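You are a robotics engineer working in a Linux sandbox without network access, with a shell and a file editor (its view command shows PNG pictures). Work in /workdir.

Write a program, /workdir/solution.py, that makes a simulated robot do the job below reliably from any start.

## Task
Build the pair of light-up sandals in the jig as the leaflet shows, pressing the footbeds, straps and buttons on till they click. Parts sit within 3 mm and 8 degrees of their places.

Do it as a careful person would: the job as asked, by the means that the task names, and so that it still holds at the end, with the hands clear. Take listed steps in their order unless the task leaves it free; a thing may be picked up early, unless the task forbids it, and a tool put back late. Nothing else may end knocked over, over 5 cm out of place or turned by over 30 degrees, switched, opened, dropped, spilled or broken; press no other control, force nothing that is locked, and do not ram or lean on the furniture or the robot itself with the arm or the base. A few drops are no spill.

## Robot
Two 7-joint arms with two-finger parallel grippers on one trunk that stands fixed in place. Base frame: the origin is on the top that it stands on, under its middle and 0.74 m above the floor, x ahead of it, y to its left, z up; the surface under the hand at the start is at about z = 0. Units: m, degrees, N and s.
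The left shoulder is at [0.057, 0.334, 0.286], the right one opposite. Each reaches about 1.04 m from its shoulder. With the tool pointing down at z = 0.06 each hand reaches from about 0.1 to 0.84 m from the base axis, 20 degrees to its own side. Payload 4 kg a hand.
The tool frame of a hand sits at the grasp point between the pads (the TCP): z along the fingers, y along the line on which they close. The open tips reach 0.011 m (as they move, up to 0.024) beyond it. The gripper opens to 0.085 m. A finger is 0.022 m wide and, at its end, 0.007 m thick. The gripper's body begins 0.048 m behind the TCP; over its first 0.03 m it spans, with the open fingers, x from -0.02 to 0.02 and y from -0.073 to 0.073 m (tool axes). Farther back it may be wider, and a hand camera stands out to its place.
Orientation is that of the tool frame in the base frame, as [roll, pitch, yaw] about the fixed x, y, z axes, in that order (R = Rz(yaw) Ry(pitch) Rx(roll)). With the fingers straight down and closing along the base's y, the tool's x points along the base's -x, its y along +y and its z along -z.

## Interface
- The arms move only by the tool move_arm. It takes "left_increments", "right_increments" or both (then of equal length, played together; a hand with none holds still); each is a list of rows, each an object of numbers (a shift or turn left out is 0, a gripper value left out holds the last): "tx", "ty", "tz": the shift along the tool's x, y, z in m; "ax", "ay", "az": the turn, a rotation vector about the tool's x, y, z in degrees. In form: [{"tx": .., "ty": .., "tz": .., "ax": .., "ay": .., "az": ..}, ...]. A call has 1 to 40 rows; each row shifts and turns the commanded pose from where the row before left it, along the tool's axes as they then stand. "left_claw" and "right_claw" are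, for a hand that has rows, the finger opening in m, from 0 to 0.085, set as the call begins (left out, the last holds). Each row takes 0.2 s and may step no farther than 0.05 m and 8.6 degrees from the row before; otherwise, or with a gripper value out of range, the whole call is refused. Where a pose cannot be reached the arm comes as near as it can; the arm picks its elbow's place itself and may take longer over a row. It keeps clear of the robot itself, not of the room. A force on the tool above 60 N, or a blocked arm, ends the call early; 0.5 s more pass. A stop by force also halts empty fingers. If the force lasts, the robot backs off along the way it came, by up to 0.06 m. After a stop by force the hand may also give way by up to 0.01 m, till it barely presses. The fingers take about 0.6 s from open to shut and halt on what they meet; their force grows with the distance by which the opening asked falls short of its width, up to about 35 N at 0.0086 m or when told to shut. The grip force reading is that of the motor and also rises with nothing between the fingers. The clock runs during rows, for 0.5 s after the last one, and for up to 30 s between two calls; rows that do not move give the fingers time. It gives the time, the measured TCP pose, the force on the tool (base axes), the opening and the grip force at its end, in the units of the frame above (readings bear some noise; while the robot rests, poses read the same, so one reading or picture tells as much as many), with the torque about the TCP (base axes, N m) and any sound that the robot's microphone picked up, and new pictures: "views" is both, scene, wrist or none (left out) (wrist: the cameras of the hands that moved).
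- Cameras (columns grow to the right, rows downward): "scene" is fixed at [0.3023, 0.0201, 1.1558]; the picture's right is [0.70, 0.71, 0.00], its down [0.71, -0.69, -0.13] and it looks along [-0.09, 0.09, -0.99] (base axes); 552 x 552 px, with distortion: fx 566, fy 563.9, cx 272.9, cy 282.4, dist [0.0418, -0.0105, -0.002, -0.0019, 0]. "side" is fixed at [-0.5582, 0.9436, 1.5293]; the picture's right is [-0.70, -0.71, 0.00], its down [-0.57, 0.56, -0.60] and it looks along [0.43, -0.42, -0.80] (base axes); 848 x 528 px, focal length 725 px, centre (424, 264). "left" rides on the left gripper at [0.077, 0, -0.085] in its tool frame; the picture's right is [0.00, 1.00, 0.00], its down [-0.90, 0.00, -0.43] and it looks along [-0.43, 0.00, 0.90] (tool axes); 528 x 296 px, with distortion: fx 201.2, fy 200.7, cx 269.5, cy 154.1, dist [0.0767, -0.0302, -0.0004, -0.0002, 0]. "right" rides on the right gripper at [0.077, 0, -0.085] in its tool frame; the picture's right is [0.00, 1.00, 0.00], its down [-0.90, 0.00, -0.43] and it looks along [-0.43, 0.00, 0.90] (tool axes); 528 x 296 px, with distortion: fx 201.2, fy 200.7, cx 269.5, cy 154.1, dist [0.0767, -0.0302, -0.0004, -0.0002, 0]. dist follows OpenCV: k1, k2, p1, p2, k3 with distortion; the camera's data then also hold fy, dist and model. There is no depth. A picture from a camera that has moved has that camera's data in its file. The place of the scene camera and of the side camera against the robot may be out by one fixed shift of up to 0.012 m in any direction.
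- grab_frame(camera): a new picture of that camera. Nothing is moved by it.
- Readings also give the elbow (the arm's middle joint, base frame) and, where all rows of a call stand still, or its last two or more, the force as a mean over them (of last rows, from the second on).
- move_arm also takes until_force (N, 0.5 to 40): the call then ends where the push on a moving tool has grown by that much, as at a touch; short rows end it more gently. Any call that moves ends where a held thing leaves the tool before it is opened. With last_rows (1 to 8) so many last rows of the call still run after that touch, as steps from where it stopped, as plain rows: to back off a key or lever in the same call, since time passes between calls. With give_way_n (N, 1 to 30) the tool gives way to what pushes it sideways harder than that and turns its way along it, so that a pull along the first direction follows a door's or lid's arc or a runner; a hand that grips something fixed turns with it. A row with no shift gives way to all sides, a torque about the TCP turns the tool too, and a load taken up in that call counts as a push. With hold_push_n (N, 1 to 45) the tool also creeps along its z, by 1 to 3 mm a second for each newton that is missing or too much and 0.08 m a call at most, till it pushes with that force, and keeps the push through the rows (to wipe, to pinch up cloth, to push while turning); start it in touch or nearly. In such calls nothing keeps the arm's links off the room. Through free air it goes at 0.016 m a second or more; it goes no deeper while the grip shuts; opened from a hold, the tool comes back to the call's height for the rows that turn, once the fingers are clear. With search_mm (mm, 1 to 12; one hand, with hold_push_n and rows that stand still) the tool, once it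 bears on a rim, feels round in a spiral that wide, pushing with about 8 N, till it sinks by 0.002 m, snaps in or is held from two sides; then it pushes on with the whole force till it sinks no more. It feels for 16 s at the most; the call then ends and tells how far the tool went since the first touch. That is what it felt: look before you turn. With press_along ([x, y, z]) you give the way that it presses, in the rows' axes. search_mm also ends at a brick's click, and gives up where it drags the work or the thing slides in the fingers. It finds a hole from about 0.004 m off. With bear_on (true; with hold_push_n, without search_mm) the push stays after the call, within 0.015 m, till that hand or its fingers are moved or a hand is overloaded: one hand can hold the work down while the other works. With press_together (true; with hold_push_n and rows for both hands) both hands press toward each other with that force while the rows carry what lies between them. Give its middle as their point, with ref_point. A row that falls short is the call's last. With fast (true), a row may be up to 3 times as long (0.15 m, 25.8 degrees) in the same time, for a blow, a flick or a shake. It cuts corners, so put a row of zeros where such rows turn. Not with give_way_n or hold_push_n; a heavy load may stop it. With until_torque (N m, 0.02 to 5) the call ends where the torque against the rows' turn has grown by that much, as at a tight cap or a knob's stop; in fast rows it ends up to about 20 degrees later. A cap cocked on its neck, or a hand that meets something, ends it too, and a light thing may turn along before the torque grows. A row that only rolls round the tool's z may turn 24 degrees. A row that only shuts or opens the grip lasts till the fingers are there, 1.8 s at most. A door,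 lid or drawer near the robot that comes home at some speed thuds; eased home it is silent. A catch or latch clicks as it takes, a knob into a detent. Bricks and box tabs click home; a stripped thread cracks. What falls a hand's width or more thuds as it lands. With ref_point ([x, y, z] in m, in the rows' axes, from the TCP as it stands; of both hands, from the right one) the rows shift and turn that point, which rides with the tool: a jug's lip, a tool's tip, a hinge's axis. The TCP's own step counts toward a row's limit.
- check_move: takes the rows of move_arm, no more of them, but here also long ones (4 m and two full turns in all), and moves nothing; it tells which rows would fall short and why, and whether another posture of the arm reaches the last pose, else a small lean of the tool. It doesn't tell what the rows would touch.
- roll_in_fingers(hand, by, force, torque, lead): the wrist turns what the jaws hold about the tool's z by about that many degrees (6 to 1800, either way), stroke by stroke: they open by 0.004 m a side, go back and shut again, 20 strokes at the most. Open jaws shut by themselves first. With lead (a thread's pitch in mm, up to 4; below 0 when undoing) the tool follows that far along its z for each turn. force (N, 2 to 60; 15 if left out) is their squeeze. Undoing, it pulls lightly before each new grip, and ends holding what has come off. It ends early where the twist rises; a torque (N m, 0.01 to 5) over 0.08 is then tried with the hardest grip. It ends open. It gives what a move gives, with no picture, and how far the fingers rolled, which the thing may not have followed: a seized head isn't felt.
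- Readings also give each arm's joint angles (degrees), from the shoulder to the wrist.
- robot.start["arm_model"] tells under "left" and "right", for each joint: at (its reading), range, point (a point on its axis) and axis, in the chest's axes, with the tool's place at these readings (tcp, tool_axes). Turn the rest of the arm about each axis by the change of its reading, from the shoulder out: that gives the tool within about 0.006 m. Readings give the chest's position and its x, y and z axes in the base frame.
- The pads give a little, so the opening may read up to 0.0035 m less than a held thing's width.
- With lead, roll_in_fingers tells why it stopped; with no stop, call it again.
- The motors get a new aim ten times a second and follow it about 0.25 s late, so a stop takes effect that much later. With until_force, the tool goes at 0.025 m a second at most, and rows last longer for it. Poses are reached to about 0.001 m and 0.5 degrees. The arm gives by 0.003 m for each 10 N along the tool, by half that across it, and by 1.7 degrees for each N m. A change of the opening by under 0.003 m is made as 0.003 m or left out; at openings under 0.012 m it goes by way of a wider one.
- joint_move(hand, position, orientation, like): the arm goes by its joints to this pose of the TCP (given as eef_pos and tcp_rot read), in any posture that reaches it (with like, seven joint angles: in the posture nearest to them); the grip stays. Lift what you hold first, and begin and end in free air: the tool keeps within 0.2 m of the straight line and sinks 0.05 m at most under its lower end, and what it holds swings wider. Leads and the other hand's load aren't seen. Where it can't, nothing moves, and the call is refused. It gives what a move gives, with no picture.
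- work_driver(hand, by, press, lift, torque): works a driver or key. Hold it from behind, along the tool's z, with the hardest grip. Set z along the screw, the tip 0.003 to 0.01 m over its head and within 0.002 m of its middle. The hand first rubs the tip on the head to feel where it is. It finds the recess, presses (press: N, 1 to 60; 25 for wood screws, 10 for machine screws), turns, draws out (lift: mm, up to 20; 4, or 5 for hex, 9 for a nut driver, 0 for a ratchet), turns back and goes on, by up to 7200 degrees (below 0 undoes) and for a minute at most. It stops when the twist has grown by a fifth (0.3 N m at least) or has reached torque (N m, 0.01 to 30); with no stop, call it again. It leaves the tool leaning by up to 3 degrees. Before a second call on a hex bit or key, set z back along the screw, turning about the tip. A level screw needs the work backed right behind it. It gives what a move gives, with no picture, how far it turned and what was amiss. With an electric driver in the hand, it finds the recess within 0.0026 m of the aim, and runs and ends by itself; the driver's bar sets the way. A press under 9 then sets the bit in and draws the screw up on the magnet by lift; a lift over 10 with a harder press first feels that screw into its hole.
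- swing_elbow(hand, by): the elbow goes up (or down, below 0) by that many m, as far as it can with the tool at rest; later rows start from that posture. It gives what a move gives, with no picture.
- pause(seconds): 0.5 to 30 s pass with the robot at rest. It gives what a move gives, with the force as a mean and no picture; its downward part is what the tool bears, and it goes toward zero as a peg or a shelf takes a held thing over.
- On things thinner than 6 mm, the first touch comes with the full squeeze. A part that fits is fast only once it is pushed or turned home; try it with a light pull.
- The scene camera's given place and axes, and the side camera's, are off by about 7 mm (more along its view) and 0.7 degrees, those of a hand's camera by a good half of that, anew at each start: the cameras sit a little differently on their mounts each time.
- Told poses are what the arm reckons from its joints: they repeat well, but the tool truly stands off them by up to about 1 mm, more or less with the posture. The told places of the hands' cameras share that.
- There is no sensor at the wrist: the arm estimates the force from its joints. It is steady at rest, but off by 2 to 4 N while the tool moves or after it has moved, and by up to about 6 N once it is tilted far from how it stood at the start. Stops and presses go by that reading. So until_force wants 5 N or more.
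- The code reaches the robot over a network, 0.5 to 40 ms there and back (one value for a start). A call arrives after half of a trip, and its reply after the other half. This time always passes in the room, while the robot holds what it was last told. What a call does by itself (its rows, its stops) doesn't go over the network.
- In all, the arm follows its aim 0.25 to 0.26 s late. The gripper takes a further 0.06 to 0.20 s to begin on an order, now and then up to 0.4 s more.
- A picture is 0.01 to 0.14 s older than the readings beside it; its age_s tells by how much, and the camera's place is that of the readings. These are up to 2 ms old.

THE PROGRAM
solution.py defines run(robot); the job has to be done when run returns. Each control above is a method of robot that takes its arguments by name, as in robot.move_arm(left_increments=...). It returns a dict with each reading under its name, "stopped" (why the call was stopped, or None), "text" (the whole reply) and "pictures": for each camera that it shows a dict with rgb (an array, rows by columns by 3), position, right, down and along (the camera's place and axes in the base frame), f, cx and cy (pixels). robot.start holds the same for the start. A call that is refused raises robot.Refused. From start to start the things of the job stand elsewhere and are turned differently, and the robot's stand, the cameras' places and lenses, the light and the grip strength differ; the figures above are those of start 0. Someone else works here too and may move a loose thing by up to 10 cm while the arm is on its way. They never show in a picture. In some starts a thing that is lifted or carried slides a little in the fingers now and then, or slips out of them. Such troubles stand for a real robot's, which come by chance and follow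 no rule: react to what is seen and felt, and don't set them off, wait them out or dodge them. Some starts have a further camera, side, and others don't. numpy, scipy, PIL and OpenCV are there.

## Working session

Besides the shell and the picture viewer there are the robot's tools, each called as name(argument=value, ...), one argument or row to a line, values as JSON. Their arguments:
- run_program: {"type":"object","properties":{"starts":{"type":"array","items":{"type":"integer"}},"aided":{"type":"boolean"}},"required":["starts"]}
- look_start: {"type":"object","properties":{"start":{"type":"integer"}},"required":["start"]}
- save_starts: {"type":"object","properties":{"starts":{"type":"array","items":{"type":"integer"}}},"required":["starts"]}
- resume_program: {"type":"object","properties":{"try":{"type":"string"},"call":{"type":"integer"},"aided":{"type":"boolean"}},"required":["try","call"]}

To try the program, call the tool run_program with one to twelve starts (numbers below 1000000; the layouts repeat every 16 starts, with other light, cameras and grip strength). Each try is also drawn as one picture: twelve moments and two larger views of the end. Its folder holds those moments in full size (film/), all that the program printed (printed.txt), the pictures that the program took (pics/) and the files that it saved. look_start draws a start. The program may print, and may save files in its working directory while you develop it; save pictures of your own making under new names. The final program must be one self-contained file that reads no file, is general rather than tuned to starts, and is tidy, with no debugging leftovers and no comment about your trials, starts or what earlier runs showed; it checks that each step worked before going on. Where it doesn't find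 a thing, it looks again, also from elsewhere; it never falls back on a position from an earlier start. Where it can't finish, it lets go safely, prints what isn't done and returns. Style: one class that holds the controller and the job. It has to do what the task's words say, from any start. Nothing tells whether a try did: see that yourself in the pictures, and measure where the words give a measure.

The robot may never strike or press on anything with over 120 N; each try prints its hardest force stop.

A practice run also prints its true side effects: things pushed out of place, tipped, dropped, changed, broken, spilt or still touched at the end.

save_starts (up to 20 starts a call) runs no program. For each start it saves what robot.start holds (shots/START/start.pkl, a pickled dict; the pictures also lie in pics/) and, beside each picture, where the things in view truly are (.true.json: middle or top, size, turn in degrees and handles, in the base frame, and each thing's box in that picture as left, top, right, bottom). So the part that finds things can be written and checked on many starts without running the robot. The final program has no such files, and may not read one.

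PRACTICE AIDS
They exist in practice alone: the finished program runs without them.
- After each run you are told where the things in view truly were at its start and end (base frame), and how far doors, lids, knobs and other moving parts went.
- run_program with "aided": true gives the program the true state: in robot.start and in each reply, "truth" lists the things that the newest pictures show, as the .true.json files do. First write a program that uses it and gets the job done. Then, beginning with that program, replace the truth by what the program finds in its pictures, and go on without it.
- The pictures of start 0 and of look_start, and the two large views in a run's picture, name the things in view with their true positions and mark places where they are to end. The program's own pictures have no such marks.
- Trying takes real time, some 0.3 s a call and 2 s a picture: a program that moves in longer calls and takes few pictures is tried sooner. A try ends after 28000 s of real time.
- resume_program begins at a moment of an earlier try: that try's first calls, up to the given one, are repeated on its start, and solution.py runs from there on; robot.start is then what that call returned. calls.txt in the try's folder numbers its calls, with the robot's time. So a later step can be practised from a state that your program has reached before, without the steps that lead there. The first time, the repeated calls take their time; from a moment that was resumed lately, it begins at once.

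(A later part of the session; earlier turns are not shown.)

```bash
cd /workdir; sed -n 1,230p src/5_find.py
```

```text
    # ------------------------------------------------------------ finding the jig

    def spot_jig(self, view):
        """The jig's rough pose in this picture and its score: a dark plate with two light nests."""
        cell = 0.004
        xs, ys = np.arange(-0.1, 0.65, cell), np.arange(-0.6, 0.6, cell)
        grid = np.stack([*np.meshgrid(xs, ys), np.full((len(ys), len(xs)), JIG_TOP / 1000)], -1)
        rgb = cv2.remap(view["rgb"], self.project(view, grid).astype(np.float32), None, cv2.INTER_LINEAR)
        grey = rgb.max(2)
        seen = grey > 0
        if seen.mean() < 0.05:
            return 0.0, None
        dark = np.clip(3.6 - 5 * grey / np.median(grey[seen]), -1, 1) * seen
        best = 0.0, None
        for yaw in range(-102, -77, 3):
            def area(outline):
                corners = level(outline, 0) @ turn(Z, yaw).T / (1000 * cell) + 50
                return cv2.fillPoly(np.zeros((101, 101), np.float32), [np.int32(np.round(corners[:, :2]))], 1)

            plate, around = area(oblong(*np.multiply(JIG_HALF, 2))), area(oblong(*np.multiply(JIG_HALF, 2.3)))
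            nests = sum(area(sole_outline(side) + [x, 0]) for side, x in NEST_X.items())
            pattern = sum(weight * mask / mask.sum() for weight, mask in
                          ((0.5, plate - nests), (-0.3, nests), (-0.2, around - plate)))
            score = cv2.filter2D(dark, -1, pattern, borderType=cv2.BORDER_CONSTANT)
            row, column = np.unravel_index(score.argmax(), score.shape)
            if score.max() > best[0]:
                best = float(score.max()), frame([xs[column], ys[row], 0], yaw=yaw)
        return best

    def vantage(self, hands, target, distance, bearing, slant=0):
        """A picture of the target from a wrist camera that has a free sight of it, best at this bearing and lean."""
        paths, costs = [], []
        for hand in hands:
            if self.opening(hand) < 0.06 and self.clearance(hand, self.joints(hand)[None], OPEN, 0.05)[0] > 0.005:
                self.move(hand, claw=OPEN, rest=2)
        for yaw, lean, back in itertools.product(range(-180, 180, 30), (0, 15, -25), (0, 0.04)):
            tool = frame(rot=down(yaw, lean))
            sight = tool[:3, :3] @ turn(Y, -15) @ Z
            if (self.room_gap(target - np.outer(np.arange(0.03, distance + back, 0.02), sight)) > 0).all():
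                tool[:3, 3] = target - (distance + back) * sight - (tool @ CAMERA)[:3, 3]
                paths.append([tool])
                costs.append(abs(lean - slant) / 40 + abs(wrap(yaw - bearing)) / 30 + 40 * back)
        reached = paths and self.reach(hands, paths, np.array(costs), TRAVEL_FLOOR - 0.02)
        return self.look(reached[0]) if reached else None

    def find_jig(self, views):
        for attempt in range(5):
            score, pose = best_of([self.spot_jig(view) for view in views])
            self.jig = frame([0.22, 0, 0], yaw=-90) if pose is None else pose
            self.leaflet = self.jig @ frame(0.11 * Y)
            if score > 0.4:
                return
            view = self.vantage(["left"], np.array([0.15, 0.15 * (-1) ** attempt, 0]), 0.5, 45 * attempt)
            views = [self.look("scene")] + [view] * (view is not None)
        raise RuntimeError("the jig isn't to be seen")

    def learn_mount(self, hand, views):
        """How well these views of the jig and the fingers can be matched, how the camera then sits, and the jig."""
        def scene(delta):
            cameras = [view["tool"] @ mount @ nudge(delta[:6]) for view in views]
            return [(view, camera, *thing) for view, camera in zip(views, cameras) for thing in
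                    ((*view["hiders"][0], []), (self.jig_model, jig @ nudge(delta[6:]), view["hiders"]))]

        jigs = np.array([self.fit(view, self.jig_model, self.spot_jig(view)[1], (10, 10, 10, 0.7, 0.7, 4),
                                  (8, 8, 5, 3, 2))[0] for view in views])
        jig = frame(jigs[:, :3, 3].mean(0) * [1, 1, 0], yaw=np.median([heading(jig) for jig in jigs]))
        slopes = np.vstack([np.c_[-view["camera"][:3, :3], X, Y] for view in views])
        shifts = np.linalg.lstsq(slopes, (jigs - jig)[:, :3, 3].ravel(), rcond=0.01)[0]
        mount, jig = self.mount[hand] @ frame(shifts[:3]), frame([*shifts[3:], 0]) @ jig
        sigma = np.array([0.003] * 3 + [0.012] * 3 + [0.01, 0.01, 0.002, 1e-6, 1e-6, 0.1])
        delta, quality = max((self.adjust(scene, sigma, radii) for radii in ((5, 4, 3, 2), (9, 7, 5, 3, 2))),
                             key=lambda result: result[1])
        return quality, mount @ nudge(delta[:6]), jig @ nudge(delta[6:])

    def spot_leaflet(self, views):
        """The score and pose of the leaflet's stand by its print in these views; the origin is under its front edge."""
        sheet, shades, results = leaflet_print(), [], []
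        for view in views:
            free = ~self.silhouette(view, view["hiders"], 15) if view["hiders"] else np.ones(view["rgb"].shape[:2])
            shades.append(np.float32(np.dstack([np.log(cv2.blur(view["rgb"].mean(2), (3, 3)) + 10) * free, free])))
        plane = 0.005 * np.stack([*np.meshgrid(np.arange(-58, 68), np.arange(60)), np.zeros((60, 126))], -1)
        for ahead, yaw in itertools.product(np.arange(0.11, 0.3, 0.004), range(-14, 15, 2)):
            pose, ink, count = self.jig @ frame([0, ahead, 0], yaw=yaw), 0, 0.1
            points = carry(pose @ frame(rot=turn(X, LEAFLET_TILT)), plane)
            for view, shade in zip(views, shades):
                flat = cv2.remap(shade, np.float32(self.project(view, points)), None, cv2.INTER_LINEAR)
                around = cv2.blur(flat, (19, 17))
                ink += (around[..., 0] / (around[..., 1] + 1e-4) * flat[..., 1] - flat[..., 0]).clip(-0.4, 0.4)
                count += flat[..., 1]
            scores = cv2.matchTemplate(ink / np.sqrt(count), sheet, cv2.TM_CCOEFF_NORMED)[0]
            results.append((scores.max(), pose @ frame((0.005 * scores.argmax() - 0.08) * X)))
        return best_of(results)

    def find_leaflet(self, views):
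        """Place the leaflet by these views, or else by new ones; gives the views that it took."""
        for bearing in (0, 90, -90, 0):
            score, pose = self.spot_leaflet(views)
            if score > 0.33:
                self.leaflet = pose
                return views
            view = self.vantage(SIDES, carry(self.jig, np.array([0.02, 0.15, 0.29])), 0.2, bearing)
            views = views + [view] * (view is not None)
        raise RuntimeError("the leaflet isn't to be seen")

    def calibrate(self, hand):
        """Learn how the hand's camera sits from pictures of the jig, and give those pictures."""
        views = []
        for bearings, least in (((0, 100, -100), 0.78), ((50, -50, 180), 0.6)):
            views += [view for bearing in bearings if (view := self.vantage([hand], self.jig[:3, 3], 0.25, bearing))
                      and self.spot_jig(view)[0] > 0.3]
            quality, mount, jig = self.learn_mount(hand, views) if len(views) > 1 else (0, None, None)
            if quality > least:
                self.mount[hand], self.jig = mount, jig
                return [dict(view, camera=view["tool"] @ mount) for view in views]
        raise RuntimeError(f"the {hand} hand's camera doesn't make out the jig")

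    # ------------------------------------------------------------ finding the parts

    @staticmethod
    def coloured(view, family):
        """Where the picture has the colours of this family, and the tint of each spot."""
        low, high, least, _ = FAMILIES[family]
        hue, saturation, value = np.moveaxis(cv2.cvtColor(view["rgb"], cv2.COLOR_RGB2HSV), 2, 0)
        saturation = saturation * value / (value + 15)
        tint = np.dstack([np.cos(np.radians(hue)), np.sin(np.radians(hue)), 0 * hue])
        tint *= np.clip((saturation - 0.1) / 0.4, 0, 1)[..., None]
        return ((hue - low) % 360 < (high - low) % 360) & (saturation > least), tint

    @staticmethod
    def darkness(view, covered):
        """From 0 to 1: how much darker than the ground around it each grey spot is."""
        grey = view["rgb"].max(2)
        plain = (np.ptp(view["rgb"], axis=2) < 0.15 * grey + 8) & ~covered
        bench = np.float32(plain & (grey > 0.6 * np.median(np.append(grey[~covered], 0))))
        around = cv2.blur(grey * bench, (61, 61)) / (cv2.blur(bench, (61, 61)) + 1e-3)
        return np.clip(0.5 + 4 * (0.62 - grey / (around + 1)), 0, 1) * plain

    def patches(self, view, mask, covered):
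        """The mask's patches that lie whole on the bench; those close together count as one."""
        _, ids, _, middles = cv2.connectedComponentsWithStats(cv2.dilate(np.uint8(mask), np.ones((5, 5))))
        ids, edge = ids * mask, np.pad(covered[1:-1, 1:-1], 1, constant_values=True)
        eye, groups, areas = view["camera"][:3, 3], [], np.bincount(ids.ravel())
        for i in sorted(range(1, len(areas)), key=lambda i: -areas[i]):
            place = self.on_level(view, middles[i], 0.01)
            across, ahead, _ = carry(inv(self.jig), place)
            if areas[i] > 3 and abs(across) < 0.65 and -0.38 < ahead < 0.35 and length(place - eye) < 0.55:
                near = [members for first, members in groups if length(first - place) < 0.016]
                near[0].append(i) if near else groups.append((place, [i]))
        for place, members in groups:
            patch = np.isin(ids, members)
            if not (patch & edge).any() and self.room_gap(np.linspace(place, eye, 20)).min() > -0.015:
                yield patch

    @staticmethod
    def cut_out(view, tint, patch, weight=1.0):
        """A window around the patch, with the tints in it and how much each of its spots counts."""
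        left, top, width, height = cv2.boundingRect(np.uint8(patch))
        pad = max(width, height) // 3 + 4
        window = (left - pad, top - pad, width + 2 * pad, height + 2 * pad)
        image = np.dstack([tint * cv2.dilate(np.uint8(patch), np.ones((3, 3)))[..., None], np.ones(patch.shape) * weight])
        image = cv2.blur(cv2.warpAffine(np.float32(image), np.c_[np.eye(2), -np.array(window[:2])], window[2:]), (2, 2))
        return dict(view=view, window=window, seen=image[..., :3], weight=image[..., 3:])

    def lay_over(self, cut, model, pose, centred=False):
        """How well the model's colours cover those in the cut-out; if centred, it is first shifted onto them."""
        view, window, seen = cut["view"], cut["window"], cut["seen"]
        labels = self.draw(view, [(model, pose)], window, int(np.clip(200 // max(window[2:]), 1, 4)))
        drawn = cv2.blur(cv2.resize(TINTS[labels], window[2:], interpolation=cv2.INTER_AREA), (3, 3))
        if length(drawn * cut["weight"]).sum() < 1:
            return 0.0, pose
        if centred:
            ours, theirs = (middle_of(length(image)) + window[:2] for image in (drawn * cut["weight"], seen))
            drawn = cv2.warpAffine(drawn, np.c_[np.eye(2), theirs - ours], window[2:])
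            z = carry(pose, model["dots"].mean(0))[2]
            pose = frame(np.subtract(*self.on_level(view, np.array([theirs, ours]), z))) @ pose
        drawn *= cut["weight"]
        return 1 - 1.5 * length(drawn - seen).sum() / (length(drawn) + length(seen)).sum(), pose

    def recognise(self, view, kinds, tint, patch):
        """(score, kind, pose) for each of these kinds that may be what makes the patch."""
        cut, extent = self.cut_out(view, tint, patch), cv2.boundingRect(np.uint8(patch))[2:]
        for kind in kinds:
            model, turns, guesses, tried = kind["model"], kind["period"] > 30, [], np.zeros(0)
            place = self.on_level(view, middle_of(np.float32(patch)), model["dots"][:, 2].mean()) * [1, 1, 0]
            for yaw in range(0, kind["period"], 12) if turns else [0]:
                pose = frame(place, yaw=yaw) @ frame(-model["dots"].mean(0) * [1, 1, 0])
                size = np.ptp(self.project(view, carry(pose, model["dots"][::3])), axis=0)
                if (abs(size - extent) < 0.3 * size.max() + 3).all():
                    guesses.append(self.lay_over(cut, model, pose, centred=True))
            for overlap, pose in sorted(guesses, key=lambda guess: -guess[0]):
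                if overlap > 0.15 and len(tried) < 3 and (abs(wrap(heading(pose) - tried, kind["period"])) > 20).all():
                    tried = np.append(tried, heading(pose))
                    pose, quality = self.fit(view, model, pose, (5, 5, 0, 0, 0, 15 * turns), (4, 3, 2))
                    yield (2 * self.lay_over(cut, model, pose)[0] + quality) / 3, kind, pose

    def recognise_outsole(self, view, kinds, patch):
        """(score, kind, pose) for each outsole whose round pocket may be this patch."""
        place = self.on_level(view, middle_of(np.float32(patch)), 0.01) * [1, 1, 0]
        scale = view["focal"][0] / length(place - view["camera"][:3, 3])
        if not 0.012 < math.sqrt(patch.sum()) / scale < 0.045:
            return
        spots = np.array([(x, y, BED_FLOOR) for y in (-20, -11, -2, -50, -62) for x in (-18, 0, 18)]) / 1000
        guesses = []
        for yaw in range(0, 360, 4):
            pose = frame(place, yaw=yaw) @ frame([0, -0.0415, 0])
            at = np.float32(self.project(view, carry(pose, spots))).reshape(-1, 3, 2)
            grey = cv2.remap(view["rgb"], at, None, cv2.INTER_LINEAR).min(2)
            guesses.append(((grey[:, ::2].min(1) - grey[:, 1]).mean() / (grey.mean() + 20), pose))
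        contrast, pose = best_of(guesses)
        for kind in kinds if contrast > 0.3 else []:
            fitted, quality = self.fit(view, kind["model"], pose, (5, 5, 0, 0, 0, 8), (6, 4, 3, 2))
            yield quality, kind, fitted

    def silhouette(self, view, things, grow):
        return cv2.dilate(np.uint8(self.draw(view, things) > 0), np.ones((grow, grow))) > 0

    def open_bench(self, view):
        """Where the picture looks onto the bench, rather than the leaflet, a column or the room."""
        spots = np.stack(np.meshgrid(*(np.arange(1.5, size, 4) for size in view["rgb"].shape[1::-1])), -1)
        places = self.on_level(view, spots, 0.008)
        across, ahead, _ = np.moveaxis(carry(inv(self.jig), places), -1, 0)
        clear = (self.room_gap(places) > -0.008) & (across > -0.6) & (ahead > -0.35)
        return cv2.resize(np.float32(clear), view["rgb"].shape[1::-1]) > 0.5

    def detect(self, view):
        """The loose parts that this picture shows."""
        covered, parts = self.silhouette(view, view["hiders"], 7), []
        known = covered | self.silhouette(view, [(self.jig_model["plate"], self.jig), *self.bodies(self.built())], 3)
        for family, (*_, enough) in FAMILIES.items():
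            kinds = [kind for kind in self.kinds.values() if kind["family"] == family]
```

```bash
cd /workdir; sed -n 231,441p src/5_find.py
```

```text
            mask, tint = self.coloured(view, family)
            mask &= covered | ~known
            if family == "dark":
                things = self.bodies([part for part in parts + self.loose if part["kind"]["family"] != family])
                dark = self.darkness(view, known | self.silhouette(view, things + view["hiders"], 3))
                mask, tint = dark > 0.5, dark[..., None] * Z
            for patch in self.patches(view, mask, covered):
                results = list(self.recognise_outsole(view, kinds, patch) if family == "brown"
                               else self.recognise(view, kinds, tint, patch))
                if results and best_of(results)[0] > enough:
                    score, kind, pose = best_of(results)
                    worth = score - length((pose - view["camera"])[:3, 3]) - 0.5 * (family == "dark")
                    parts.append(dict(kind=kind, pose=pose, worth=worth))
        return parts

    # ------------------------------------------------------------ keeping stock

    @staticmethod
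    def bodies(parts):
        return [(part["kind"]["model"], part["pose"]) for part in parts]

    def built(self):
        return [part for sandal in self.sandals.values() for part in sandal.values()]

    @staticmethod
    def overlap(a, b):
        """Whether the middle of one part lies on the other."""
        dots = [np.float32(carry(part["pose"], part["kind"]["model"]["dots"][::4])[:, :2]) for part in (a, b)]
        return length((a["pose"] - b["pose"])[:2, 3]) < 0.12 and any(
            cv2.pointPolygonTest(cv2.convexHull(p), q.mean(0).tolist(), True) > -0.008 for p, q in (dots, dots[::-1]))

    def take_stock(self, view):
        """Merge the parts in this picture into the list of loose ones, mark that piece of bench as seen, and give them.

        While a part is known to have fallen, nothing new is taken at first sight: it may lie any way up."""
        parts = self.detect(view)
        for part in parts:
            olds = [old for old in self.loose if self.overlap(old, part)]
            if all(part["worth"] > old["worth"] - 0.1 for old in olds) and (olds or not self.fallen):
                self.loose = [old for old in self.loose if not self.overlap(old, part)] + [part]
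        cells, eye = carry(self.jig, self.cells), view["camera"][:3, 3]
        free = ~self.silhouette(view, view["hiders"] + self.bodies(self.built()), 25)
        odd = np.max([self.likeness(view["rgb"], paint) for paint in PAINTS if paint != "brown"], axis=0) > 0.7
        odd &= free & self.open_bench(view) & ~self.silhouette(view, view["hiders"] + self.bodies(self.loose), 7)
        odd = self.sample(view, cv2.dilate(cv2.erode(np.uint8(odd), np.ones((3, 3))), np.ones((21, 21))), cells)
        free = self.sample(view, np.pad(free[15:-15, 15:-15], 15), cells)
        near = np.clip((0.5 - length(cells - eye)) / 0.2, 0, 1)
        near *= self.room_gap(np.linspace(cells + 0.01 * Z, eye, 12)).min(0) > 0
        self.unseen = np.maximum(self.unseen * (1 - 0.9 * free * near), 3 * odd * near * self.interest)
        return parts

    def forget(self, part):
        self.loose = [other for other in self.loose if other is not part]

    def lose(self, place, fallen=False):
        """The part being worked on is somewhere around this place."""
        self.last_place = place * [1, 1, 0]
        self.fallen |= fallen
        around = np.exp(-(length(carry(self.jig, self.cells) - self.last_place) / 0.15) ** 2)
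        self.unseen, self.interest = self.unseen + 2 * around, np.maximum(self.interest, around)

    def search(self):
        """Look at the piece of bench that is least known, the nearer to the last place the better; gives the view."""
        cells = carry(self.jig, self.cells)
        self.unseen *= self.room_gap(cells) > 0
        near = np.exp(-(length(cells[:, None] - cells) / 0.09) ** 2)
        best = (near @ self.unseen * (self.unseen > 0) * np.exp(-length(cells - self.last_place) / 0.5)).argmax()
        self.unseen *= 1 - 0.5 * near[best]
        self.interest *= 1 - 0.7 * near[best]
        view = self.vantage(SIDES, cells[best], 0.29, self.random.uniform(-180, 180))
        if view is not None:
            self.take_stock(view)
        return view

    def stock(self, kind):
        """The likeliest loose parts of this kind, as many as are still needed, and whether that is all of them."""
        count = sum(name == kind["name"] for _, name in self.todo())
        parts = sorted((part for part in self.loose if part["kind"] is kind), key=lambda part: -part["worth"])
        return parts[:count], len(parts) >= count

    def survey(self):
        """Look over the bench till all the parts have been seen."""
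        self.last_place = self.jig[:3, 3]
        for _ in range(24):
            if self.unseen.max() < 1.5 and all(self.stock(kind)[1] for kind in self.kinds.values()):
                break
            view = self.search()
            self.last_place = self.last_place if view is None else view["camera"][:3, 3] * [1, 1, 0]

    def find(self, kind):
        """The loose part of this kind that is nearest to the last place; None if there is none."""
        studied = []
        for _ in range(30):
            if self.stock(kind)[1] and not self.fallen:
                break
            view = self.search()
            if view is not None and (self.fallen or not self.stock(kind)[1]):
                clues = [clue for clue in self.clues(view, kind) if sum(length(clue - old) < 0.03 for old in studied) < 2]
                if clues:
                    studied.append(clues[0])
                    self.study(kind, clues[0])
        self.fallen = False
        return min(self.stock(kind)[0], key=lambda part: length(part["pose"][:3, 3] - self.last_place), default=None)

    # ------------------------------------------------------------ finding a part that lies any way up

    def traces(self, view, kind):
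        """The tints in the picture that a stray part of this kind would explain, and how much each spot counts."""
        parts = self.loose + self.built()
        alike = [(part["kind"]["colours"], part["pose"]) for part in parts if part["kind"]["family"] == kind["family"]]
        clear = self.open_bench(view) & ~self.silhouette(view, view["hiders"] + alike, 7)
        behind = self.silhouette(view, view["hiders"] + self.bodies(parts), 3)
        mask, tint = self.coloured(view, kind["family"])
        if kind["family"] == "dark":
            plate = np.uint8(self.silhouette(view, [(self.jig_model["plate"], self.jig)], 1) & ~behind)
            grounds = [clear & (cv2.erode(ground, np.ones((5, 5))) > 0) for ground in (plate, 1 - plate)]
            dark, clear = sum(self.darkness(view, ~ground) for ground in grounds), grounds[0] | grounds[1]
            mask, tint = cv2.morphologyEx(np.uint8(dark > 0.5), cv2.MORPH_OPEN, np.ones((4, 4))) > 0, dark[..., None] * Z
        mask &= clear
        return tint * mask[..., None], np.where(behind & ~mask, 0.4, 1) * clear

    def clues(self, view, kind):
        """Places at which this picture shows traces of a stray part of this kind, the likeliest first."""
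        strength, eye, found = length(self.traces(view, kind)[0]), view["camera"][:3, 3], []
        if kind["paints"]:
            strength *= np.max([self.likeness(view["rgb"], paint) for paint in kind["paints"]], axis=0)
        count, ids = cv2.connectedComponents(cv2.dilate(np.uint8(strength > 0.3), np.ones((7, 7))))
        for i in range(1, count):
            place = self.on_level(view, middle_of(np.float32(strength * (ids == i))), 0.012)
            area = strength[ids == i].sum() * (length(place - eye) / view["focal"][0]) ** 2
            if area > 3e-5 and length(place - eye) < 0.45:
                found.append((min(area, 3e-4) * math.exp(-length(place - self.last_place) / 0.15), place))
        return [place for _, place in sorted(found, key=lambda clue: -clue[0])]

    def guess_poses(self, kind, cuts, centre):
        """Poses at which the part's colours cover those in the cut-outs: the best for each of several ways up."""
        def overlap(pose, centred=False):
            return np.mean([self.lay_over(cut, kind["colours"], pose @ origin, centred)[0] for cut in cuts])

        origin, guesses = frame(-kind["colours"]["dots"].mean(0)), []
        for up in itertools.product((0, 1, -1), repeat=3):
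            if any(up) and math.degrees(math.atan2(up[1], up[0])) % 360 < kind["period"]:
                rot = Rotation.align_vectors([Z], [up])[0].as_matrix()
                poses = [frame(centre, turn(Z, yaw) @ rot) for yaw in range(0, 360, 20)]
                guesses.append(best_of([(overlap(pose, True) + 0.03 * (up == (0, 0, 1)), pose) for pose in poses]))
        for _, pose in sorted(guesses, key=lambda guess: -guess[0])[:6]:
            score = overlap(pose)
            for size in (2, 2, 1, 1, 1, 0.5, 0.5):
                for step in np.diag(np.repeat([0.002, 0.1], 3)) * size:
                    for moved in (pose @ nudge(step), pose @ nudge(-step)):
                        score, pose = best_of([(score, pose), (overlap(moved), moved)])
            yield pose @ origin

    def cut_around(self, kind, views, place):
        """The middle of the traces that these pictures show near this place, and cut-outs of those traces."""
        size, traces, cuts = length(kind["model"]["dots"] - kind["middle"]).max(), [], []
        grid, votes = place * [1, 1, 0] + 0.003 * np.mgrid[-16:17, -16:17, 1:24].reshape(3, -1).T, 0
        for view in views:
            traces.append((*self.traces(view, kind), view["focal"][0] / length(place - view["camera"][:3, 3])))
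            votes += np.sqrt(self.sample(view, cv2.GaussianBlur(length(traces[-1][0]), None, traces[-1][2] * size / 2), grid))
        for view, (tint, weight, scale) in zip(views, traces):
            around = np.stack(np.meshgrid(*map(np.arange, weight.shape[::-1])), -1) - self.project(view, grid[votes.argmax()])
            patch = (length(tint) > 0) & (length(around) < scale * (1.5 * size + 0.005))
            if length(tint)[patch].sum() > 20:
                cuts.append(self.cut_out(view, tint, patch, weight))
        return grid[votes.argmax()], cuts

    def hole_darkness(self, views, pose):
        """How much darker than its rim the middle of a button's underside looks, if it lies in this pose."""
        points = carry(pose, level(np.vstack([circle(0.001, 8), circle(0.0054, 8)]), 0))
        shades = [np.median(self.sample(view, view["rgb"].max(2), points).reshape(2, -1), axis=1) for view in views
                  if unit(pose[:3, 3] - view["camera"][:3, 3]) @ pose[:3, 2] > 0.3]
        return max((1 - hole / (rim + 1) for hole, rim in shades), default=0.35)

    def locate(self, kind, views, place, guesses):
        """The score and the pose of a stray part of this kind, from pictures of it from several sides."""
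        def doubt(pose):
            return max(twin[2, :3] @ self.doubted for twin in twins(kind, pose)) > 0.9

        (centre, cuts), pivot, results = self.cut_around(kind, views, place), frame(kind["middle"]), [(0.0, None)]
        others = self.bodies([part for part in self.loose + self.built() if length(part["pose"][:3, 3] - centre) < 0.15])
        flip = pivot @ frame(rot=turn(Y, 180)) @ inv(pivot)
        for guess in [*guesses, *self.guess_poses(kind, cuts, centre)] if len(cuts) > 1 else []:
            def scene(delta):
                return [(cut["view"], cut["view"]["camera"], kind["model"], guess @ pivot @ nudge(delta) @ inv(pivot),
                         others + cut["view"]["hiders"]) for cut in cuts]

            delta, quality = self.adjust(scene, np.repeat([0.003, 0.1], 3), (6, 4, 3, 2))
            pose = scene(delta)[0][3]
            overlap = np.mean([self.lay_over(cut, kind["colours"], pose)[0] for cut in cuts])
            if "stud" in kind:
                pose = max(pose, pose @ flip, key=lambda pose: self.hole_darkness(views, pose) - 0.2 * doubt(pose))
            if "reversible" in kind and pose[2, 2] < 0:
                pose = pose @ flip
            flat = abs(pose[2, :3]).max() > 0.985 and abs(carry(pose, kind["model"]["dots"])[:, 2].min()) < 0.003
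            results.append(((2 * overlap + quality) / 3 + 0.01 * pose[2, 2] + 0.04 * flat - 0.06 * doubt(pose), pose))
        return best_of(results)

    def study(self, kind, place):
        """Look at this place from three sides, and take a part of this kind into stock however it lies there."""
        bearing, distance = self.random.uniform(0, 120), 0.18 + 0.4 * np.ptp(kind["model"]["dots"])
        views = [view for k in range(3) if (view := self.vantage(SIDES, place, distance, bearing + 120 * k, -25))]
        guesses = [part["pose"] for view in views for part in self.take_stock(view) if part["kind"] is kind]
        score, pose = self.locate(kind, views, place, guesses) if len(views) > 1 else (0.0, None)
        if score > 0.42:
            pose = raised(pose, -carry(pose, kind["model"]["dots"])[:, 2].min(initial=0))
            centre = middle(kind, pose)
            if pose[2, 2] > 0.98 and centre[2] < kind["middle"][2] + 0.004:
                pose = frame(centre * [1, 1, 0], yaw=heading(pose)) @ frame(-kind["middle"] * [1, 1, 0])
            self.loose.append(dict(kind=kind, pose=pose, worth=1.0 if on_bench(pose) else 2.0))
            self.last_place, self.fallen, self.doubted = centre * [1, 1, 0], False, 0 * Z
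```

```bash
cd /workdir; cat src/6_pick.py
```

```text
    # ------------------------------------------------------------ planning a grip

    def obstacles(self, parts, around):
        """Points on the jig and on these parts within the gripper's span of a place."""
        dots = np.vstack([carry(pose, model["dots"]) for model, pose in [(self.jig_model, self.jig), *self.bodies(parts)]])
        return dots[length((dots - around)[:, :2]) < np.minimum(0.11 + 2 * dots[:, 2], 0.2)]

    @staticmethod
    def finger_room(tool, width, dots):
        """Least distance of these points from the gripper as it straddles something of this width."""
        half, tip = width / 2 + MARGIN, tip_reach(width)
        x, y, z = carry(inv(tool), dots).T
        boxes = [(0, 0.011, half + 0.008, tip), (0, 0.009, half + 0.019, tip - 0.014), (0, 0.02, half + 0.032, tip - 0.036),
                 (0, 0.04, 0.073, -0.048), (0.078, 0.023, 0.025, -0.072), (-0.04, 0.028, 0.03, -0.097)]
        return math.sqrt(min(((abs(x - ahead) - deep).clip(0) ** 2 + (abs(y) - wide).clip(0) ** 2
                              + (z - end).clip(0) ** 2).min(initial=0.01) for ahead, deep, wide, end in boxes))

    def fitting_holds(self, kind, poses, dots):
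        """The holds in which a part that stands upright in one of these poses can be taken and then fitted.

        A hold has a cost, the tool's pose, the part's width, the span to be straddled, and the turn that the closing
        fingers give the part."""
        point, width, angle = kind["grip"]
        for pose, yaw in itertools.product(poses, (0, 180)):
            options = []
            for offset in (0, 0.004, -0.004):
                tool = pose @ frame(point, down(yaw + angle)) @ frame([offset, 0, -tip_reach(width)])
                room = self.finger_room(tool, width, dots)
                if room > 0.001:
                    options.append((150 * abs(offset) + 2 * math.exp(-room / 0.004), tool))
            if options:
                cost, tool = min(options, key=lambda option: option[0])
                yield dict(cost=cost, tool=tool, width=width, span=width, turn=frame(), final=True)

    def fetching_holds(self, kind, pose, dots, twists):
        """The holds in which a part can be taken however it lies, to be set down more nearly upright.

        Fingers that are twisted about the vertical turn a low part as they close. A tall part would topple, so they
        are tilted sideways instead."""
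        own = carry(pose, kind["model"]["dots"])
        for (point, width, angle), yaw, twisted, lean in itertools.product(
                kind["handles"], range(0, 360, min(kind["period"], 180)), twists, (0, 14, -14, 26, -26, 38, 47, *LEANS)):
            skew, roll = (0, twisted) if np.ptp(own[:, 2]) > 0.03 else (twisted, 0)
            handle, span = carry(pose, point), width + 0.0005 * abs(twisted)
            tip = tip_reach(width) - width / 2 * math.sin(math.radians(abs(roll)))
            swing = frame(handle, yaw=skew) @ frame(-handle)
            axis = (swing @ pose)[:3, :3] @ turn(Z, yaw + angle) @ Y
            slope, options = math.degrees(math.asin(np.clip(axis[2], -1, 1))) + roll, []
            if abs(slope) > 35 or span + 2 * MARGIN > OPEN or roll and not 0.008 < width < 0.03:
                continue
            rot = down(math.degrees(math.atan2(-axis[0], axis[1]))) @ turn(X, -slope) @ turn(Y, lean)
            wanted = upright_lean(rot.T @ (swing @ pose)[:3, :3])
            cost = abs(lean) / 36 + (abs(slope) + abs(skew)) / 20 + abs(wanted - np.clip(wanted, *LEANS)) / 12
            for offset, depth in itertools.product((0, 0.004, -0.004, 0.008, -0.008), (0.007, 0.002, -0.001)):
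                tool = frame(handle, rot) @ frame([offset, 0, depth - tip])
                tool = raised(tool, max(own[:, 2].min() + 0.002 - tip_height(tool, width), 0))
                x, _, z = carry(inv(tool), handle)
                inset = 0.0047 - math.hypot(max(abs(x) - 0.0058, 0), max(z - tip + 0.0047, 0))
                if inset > -0.001:
                    options.append((cost + 100 * abs(x) + 2 * math.exp(-inset / 0.002), tool))
            for cost, tool in sorted(options, key=lambda option: option[0]):
                _, y, z = carry(inv(tool), own).T
                high = z < tip - 0.014 if width > 0.008 else own[:, 2] > tip_height(tool, width)
                near = np.vstack([dots, own[(abs(y) > span / 2 + 0.002) & high | (z < -0.045)]])
                room = self.finger_room(tool, span, near)
                if room > 0.001 and self.finger_room(raised(tool, 0.02), span, near) > 0.001:
                    yield dict(cost=cost + 2 * math.exp(-room / 0.004), tool=tool, width=width, span=span, turn=swing,
                               final=False)
                    break

    def seat(self, side, kind):
        """Where a part belongs."""
        return self.jig @ frame(np.array([NEST_X[side], 0, NEST_FLOOR]) / 1000 + kind["seat"])

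    def ways_in(self, side, kind, grip):
        """Paths of the tool down to the part's seat, for a part that lies so in the hand, and how crowded they are.

        Fingers well behind their proper place would catch on the outsole's rim, which narrows toward the heel."""
        seat, support = self.seat(side, kind), self.sandals[side].get(kind.get("stud"))
        dots = self.obstacles([part for part in self.built() if part is not support], seat[:3, 3])
        tools, (point, width, _) = [twin @ inv(grip) for twin in twins(kind, seat)], kind["grip"]
        rooms = np.array([self.finger_room(raised(tool, 0 if kind["force"] else kind["inside"]), width, dots)
                          for tool in tools])
        behind = [(inv(seat) @ tool)[1, 3] < point[1] - 0.0065 for tool in tools]
        return ([[raised(tool, LIFT - seat[2, 3]), tool] for tool in tools],
                np.where(behind, np.inf, 2 * np.exp(-rooms / 0.004)))

    def onward_costs(self, side, kind, grips):
        """For each hand and each of these grips, the cost of taking the part to its seat."""
        paths, crowding = (np.concatenate(column) for column in zip(*(self.ways_in(side, kind, grip) for grip in grips)))
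        return np.array([(self.rank(hand, paths, kind["grip"][1])[0] + crowding).reshape(len(grips), -1).min(1)
                         for hand in SIDES])

    def approach(self, side, part):
        """Bring a hand above the part, if possible in a hold in which it can fit it; gives the hand and the hold.

        The hold also tells how the part lies between the open fingers, and between the closed ones."""
        kind, pose = part["kind"], part["pose"]
        dots = self.obstacles([other for other in self.loose + self.built() if other is not part], pose[:3, 3])
        for holds in (self.fitting_holds(kind, twins(kind, pose) if side and on_bench(pose) else [], dots),
                      self.fetching_holds(kind, pose, dots, [0]), self.fetching_holds(kind, pose, dots, [16, -16, 30, -30])):
            holds = [dict(hold, lie=inv(hold["tool"]) @ pose, grip=inv(hold["tool"]) @ hold["turn"] @ pose) for hold in holds
                     if all(length(twist(inv(hold["tool"]) @ tool) * np.repeat([20, 1], 3)) > 0.3 for tool in self.shunned)]
            if holds:
                costs, tools, spans, grips = ([hold[key] for hold in holds] for key in ("cost", "tool", "span", "grip"))
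                costs = np.array(costs) + (self.onward_costs(side, kind, grips) if holds[0]["final"] else 0)
                reached = self.reach(SIDES, [[raised(tool, LIFT), tool] for tool in tools], costs,
                                     openings=np.array(spans) + 2 * MARGIN)
                if reached:
                    return reached[0], holds[reached[1]]
        self.shunned, self.hindrance = [], self.neighbour(part)
        if self.hindrance is None:
            self.forget(part)
            self.lose(pose[:3, 3], fallen=not on_bench(pose))
        raise RuntimeError("no hand can get at it")

    def neighbour(self, part):
        """One of the loose parts that stand closest and highest around this one, or None."""
        options = [(0.0, None)]
        for other in self.loose:
            dots = carry(other["pose"], other["kind"]["model"]["dots"]) - middle(part["kind"], part["pose"])
            if other is not part:
                options.append(((0.045 + 2 * dots[:, 2] - length(dots[:, :2])).max() * self.random.uniform(0.3, 1), other))
        return best_of(options)[1]

    # ------------------------------------------------------------ picking up and putting down

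    def look_again(self, hand, part):
        """The part as a new picture shows it, or None."""
        view, kind = self.look(hand), part["kind"]
        self.forget(part)
        self.take_stock(view)
        for other in self.loose:
            if other["kind"] is kind and length((other["pose"] - part["pose"])[:3, 3]) < 0.02:
                return other
        pose, quality = self.fit(view, kind["model"], part["pose"], (3, 3, 0, 0, 0, 5 * (kind["period"] > 30)))
        if quality < 0.6 or any(self.overlap(other, part) for other in self.loose):
            return None
        self.loose.append(dict(part, pose=pose))
        return self.loose[-1]

    def hover(self, side, part):
        """Hold open fingers above the part, seen anew if it can be; gives the part, the hand and the hold."""
        for _ in range(4):
            hand, hold = self.approach(side, part)
            self.straddle = hold["span"] + 2 * MARGIN
            self.move(hand, claw=self.straddle, rest=2)
            seen = self.look_again(hand, part) if on_bench(part["pose"]) else part
            if seen is None and any(self.overlap(other, part) for other in self.loose):
                break
            part = seen or part
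            part["pose"] = min(twins(part["kind"], part["pose"]),
                               key=lambda pose: length(twist(inv(self.aim[hand] @ hold["lie"]) @ pose)[3:]))
            tool = part["pose"] @ inv(hold["lie"])
            miss = twist(inv(self.aim[hand]) @ raised(tool, LIFT))
            dots = self.obstacles([other for other in self.loose + self.built() if other is not part], tool[:3, 3])
            if length(miss[:3]) < 0.008 and length(miss[3:]) < 0.27 and self.finger_room(tool, hold["span"], dots) > 0.0005:
                return part, hand, hold
        self.lose(part["pose"][:3, 3])
        raise RuntimeError("it isn't where it was")

    def look_closely(self, hand, part):
        """The part with its pose as it is seen from just above; raises if it isn't there."""
        kind, pose, sure = part["kind"], part["pose"], any(part is other for other in self.loose)
        pose, quality = self.fit(self.look(hand), kind["model"], pose, (2, 2, 0, 0, 0, 6 * (kind["period"] > 30)),
                                 (5, 3, 2) if sure else (8, 5, 3, 2))
        if quality < (0.4 if sure else 0.55):
            self.rise(hand)
            pose, part = part["pose"], sure and self.look_again(hand, part)
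            if not part or length((part["pose"] - pose)[:3, 3]) > 0.002:
                puzzling = len(self.shunned) > 2
                self.forget(puzzling and part)
                self.lose(pose[:3, 3], fallen=puzzling)
                raise RuntimeError("it isn't where it was")
        part["pose"] = pose
        return part

    def pick(self, side, part):
        """Take the part up; tells whether the grip is one in which it can be fitted."""
        self.last_place = part["pose"][:3, 3]
        part, hand, hold = self.hover(side, part)
        kind, tool = part["kind"], part["pose"] @ inv(hold["lie"])
        self.shunned.append(tool)
        above = carry(part["pose"], kind["model"]["dots"])[:, 2].max() - tip_height(tool, hold["span"]) + 0.016
        touched = self.move(hand, raised(tool, above), rest=1, until_force=7)
        if not touched and on_bench(part["pose"]):
            part = self.look_closely(hand, part)
            tool = part["pose"] @ inv(hold["lie"])
            self.move(hand, raised(tool, above))
        self.forget(part)
        if touched or self.move(hand, tool, step=0.004, until_force=7) or not self.grasp(hand, kind, hold, tool):
            self.doubted = part["pose"][2, :3]
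            self.lose(part["pose"][:3, 3], fallen=True)
            raise RuntimeError("the fingers didn't get hold of it")
        self.move(hand, raised(self.aim[hand], 0.01), step=0.004)
        self.rise(hand)
        if hold["final"]:
            self.see_load(self.look(hand), 0.0025)
        return hold["final"]

    def grasp(self, hand, kind, hold, tool):
        """Close the fingers, which are meant to be at this tool pose; tells whether they hold the part.

        As a soft part gives way the robot may take it for lost and halt the fingers; they are then told anew."""
        claw = hold["width"] - SQUEEZE
        for _ in range(6):
            before = self.opening(hand)
            if self.move(hand, claw=claw, rest=3):
                claw = min(claw, self.opening(hand) - LEAST_STROKE)
            elif abs(self.opening(hand) - before) < 0.0004:
                break
        miss = self.opening(hand) - hold["width"]
        if self.is_empty(hand) or (abs(miss) > 0.0025 if is_small(kind) else miss > 0.005):
            return False
        grip = nudge(twist(inv(self.tool(hand)) @ tool) * [1, 0, 1, 0, 1, 0]) @ hold["grip"]
        self.held = dict(hand=hand, kind=kind, grip=grip, width=hold["width"], gap=self.opening(hand), trusted=True)
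        self.feel_load()
        return True

    def is_empty(self, hand):
        return self.reading[hand + "_finger_force"] < 1.5 or self.opening(hand) < 0.0012

    def feel_load(self):
        """Follow the held part as it squashes or springs back between the fingers; raises if it is gone."""
        held, hand = self.held, self.held["hand"]
        force, gap = self.reading[hand + "_finger_force"], self.opening(hand)
        if self.is_empty(hand):
            self.held = None
            self.lose(self.tool(hand)[:3, 3], fallen=True)
            raise RuntimeError("it slipped out of the fingers")
        grip = raised(held["grip"], tip_reach(gap) - tip_reach(held["gap"]))
        share = min((gap + force / PAD_STIFFNESS) / held["width"], 1)
        held.update(grip=grip, gap=gap, model=squashed(held["kind"]["model"], grip, share))

    def see_load(self, view, limit):
        """Update how the part lies in the hand from this picture; raises if it has shifted by more than the limit."""
        held, tool = self.held, view["tool"]
        before, tips = tool @ held["grip"], tool @ frame(tip_reach(held["gap"]) * Z)
        spread = ((0.7, 0.5, 0.1, 0.2, 0.4, 1) if held["kind"]["period"] == 360 else
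                  (0.7, 0.03, 0.05, 0.03, 0.2, 0.03 if is_small(held["kind"]) else 0.4))
        pose, quality = self.fit(view, held["model"], before, spread, (4, 3, 2), tips)
        if quality > 0.3:
            held["grip"], view["hiders"][1] = inv(tool) @ pose, (held["model"], pose)
            if length((pose @ inv(before) @ tips - tips)[:3, 3]) > limit:
                raise RuntimeError("it has slid in the fingers")

    def let_go(self, hand):
        self.held = None
        self.move(hand, claw=max(self.straddle, self.opening(hand)), rest=2)
        self.rise(hand)

    def rise(self, hand):
        """Go straight up, slowly at first, to the height for travelling."""
        centres, radii = self.balls(hand, self.joints(hand)[None], self.opening(hand))
        missing = LIFT - (centres[0, :, 2] - radii).min()
        if missing > 0.006:
            heights = np.r_[0.004, 0.009, 0.015, np.arange(0.03, missing, 0.02), missing, missing].clip(0, missing)
            self.play(hand, [raised(self.aim[hand], height) for height in heights])

    def get_clear(self):
        """Free the working hand from whatever it was doing; it keeps what it holds properly."""
        if self.active and not self.held and self.reading[self.active + "_finger_force"] > 1:
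            self.let_go(self.active)
        elif self.active:
            self.rise(self.active)

    def free_poses(self, kind, rest):
        """Poses on the bench in which a part that rests so would lie clear of everything, with their costs."""
        tree = cKDTree(np.vstack([carry(pose, model["dots"])[:, :2] for model, pose in
                                  [(self.jig_model, self.jig), *self.bodies(self.loose + self.built())]]))
        dots = carry(rest, kind["model"]["dots"][::len(kind["model"]["dots"]) // 60 + 1])
        for cell, unseen in zip(self.cells, self.unseen):
            place = carry(self.jig, cell) * [1, 1, 0]
            if abs(cell[1]) < 0.25 and abs(cell[0]) < 0.55 and abs(cell[:2]).max() > 0.12:
                spans = [length((place - arm["shoulder"])[:2]) for arm in self.arms.values()]
                for yaw in range(0, 360, 45):
                    points = carry(frame(place, yaw=yaw), dots)
                    room = min(tree.query(points[:, :2])[0].min(), self.room_gap(points).min())
                    if room > 0.015:
                        awkward = sum(max(0.3 - span, span - 0.62, 0) for span in spans)
                        yield 10 * awkward + unseen + 2 * math.exp(-room / 0.02), frame(place, yaw=yaw) @ rest

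    def set_aside(self, side):
        """Put the held part down on a free spot, as nearly upright as the hand can lean.

        If it is upright and meant for a side, the spot is one from which a hand can take it to its seat."""
        hand, kind, grip, width = (self.held[key] for key in ("hand", "kind", "grip", "width"))
        wanted, roll = upright_lean(grip), np.clip(math.degrees(math.asin(grip[1, 2])), -35, 35)
        for attempt in range(8):
            lean = np.clip(wanted, *np.multiply(LEANS, 1 - attempt // 2 * 0.2))
            rest = frame(rot=down(0) @ turn(X, -roll) @ turn(Y, lean)) @ grip
            upright, dots = rest[2, 2] > 0.985, carry(rest, kind["model"]["dots"])
            rest = frame([*-dots.mean(0)[:2], -dots[:, 2].min()]) @ rest
            above = max(-tip_height(rest @ inv(grip), width), 0)
            spots = sorted(self.free_poses(kind, rest), key=lambda spot: spot[0] + self.random.uniform(0, 0.5 + attempt))
            paths, costs, regrips = [], [], []
            for cost, pose in spots[:120]:
                tool, dots = raised(pose @ inv(grip), above), self.obstacles(self.loose + self.built(), pose[:3, 3])
                flat = frame(pose[:3, 3] * [1, 1, 0], yaw=heading(pose))
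                holds = list(self.fitting_holds(kind, [flat], dots))
                if len(holds) == 2 and self.finger_room(tool, width, dots) > 0.006:
                    paths.append([raised(tool, LIFT), tool])
                    costs.append(cost + holds[0]["cost"])
                    regrips += [[raised(hold["tool"], LIFT), hold["tool"]] for hold in holds]
                    next_grips = [inv(hold["tool"]) @ flat for hold in holds]
            if paths and side and upright:
                again = np.array([self.rank(other, regrips, OPEN)[0].reshape(-1, 2) for other in SIDES])
                costs = costs + (again + self.onward_costs(side, kind, next_grips)[:, None]).min((0, 2)).clip(0, 20)
            reached = paths and self.reach([hand], paths, np.array(costs))
            if reached and self.put_down(paths[reached[1]][1], upright):
                return
        raise RuntimeError("there is no free spot for it")

    def put_down(self, tool, upright):
        """Lower the held part to the bench and let go of it, unless a new picture shows something in the way."""
        hand, kind, width, pose = self.held["hand"], self.held["kind"], self.held["width"], tool @ self.held["grip"]
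        self.take_stock(self.look(hand))
        dots = self.obstacles(self.loose, tool[:3, 3])
        gap = cKDTree(carry(pose, kind["model"]["dots"])[:, :2]).query(dots[:, :2])[0].min(initial=1)
        if gap < 0.008 or self.finger_room(tool, width, dots) < 0.003:
            return False
        self.move(hand, raised(tool, 0.025))
        self.move(hand, raised(tool, -0.006), step=0.003, until_force=5)
        self.last_place = pose[:3, 3] * [1, 1, 0]
        if upright and self.held["trusted"] and abs(self.tool(hand) - tool)[2, 3] < 0.004:
            self.loose.append(dict(kind=kind, pose=frame(self.last_place, yaw=heading(pose)), worth=1.0))
        else:
            self.lose(self.last_place, fallen=True)
        self.held = None
        self.move(hand, claw=max(width, self.opening(hand) + LEAST_STROKE), rest=3)
        self.let_go(hand)
        return True
```

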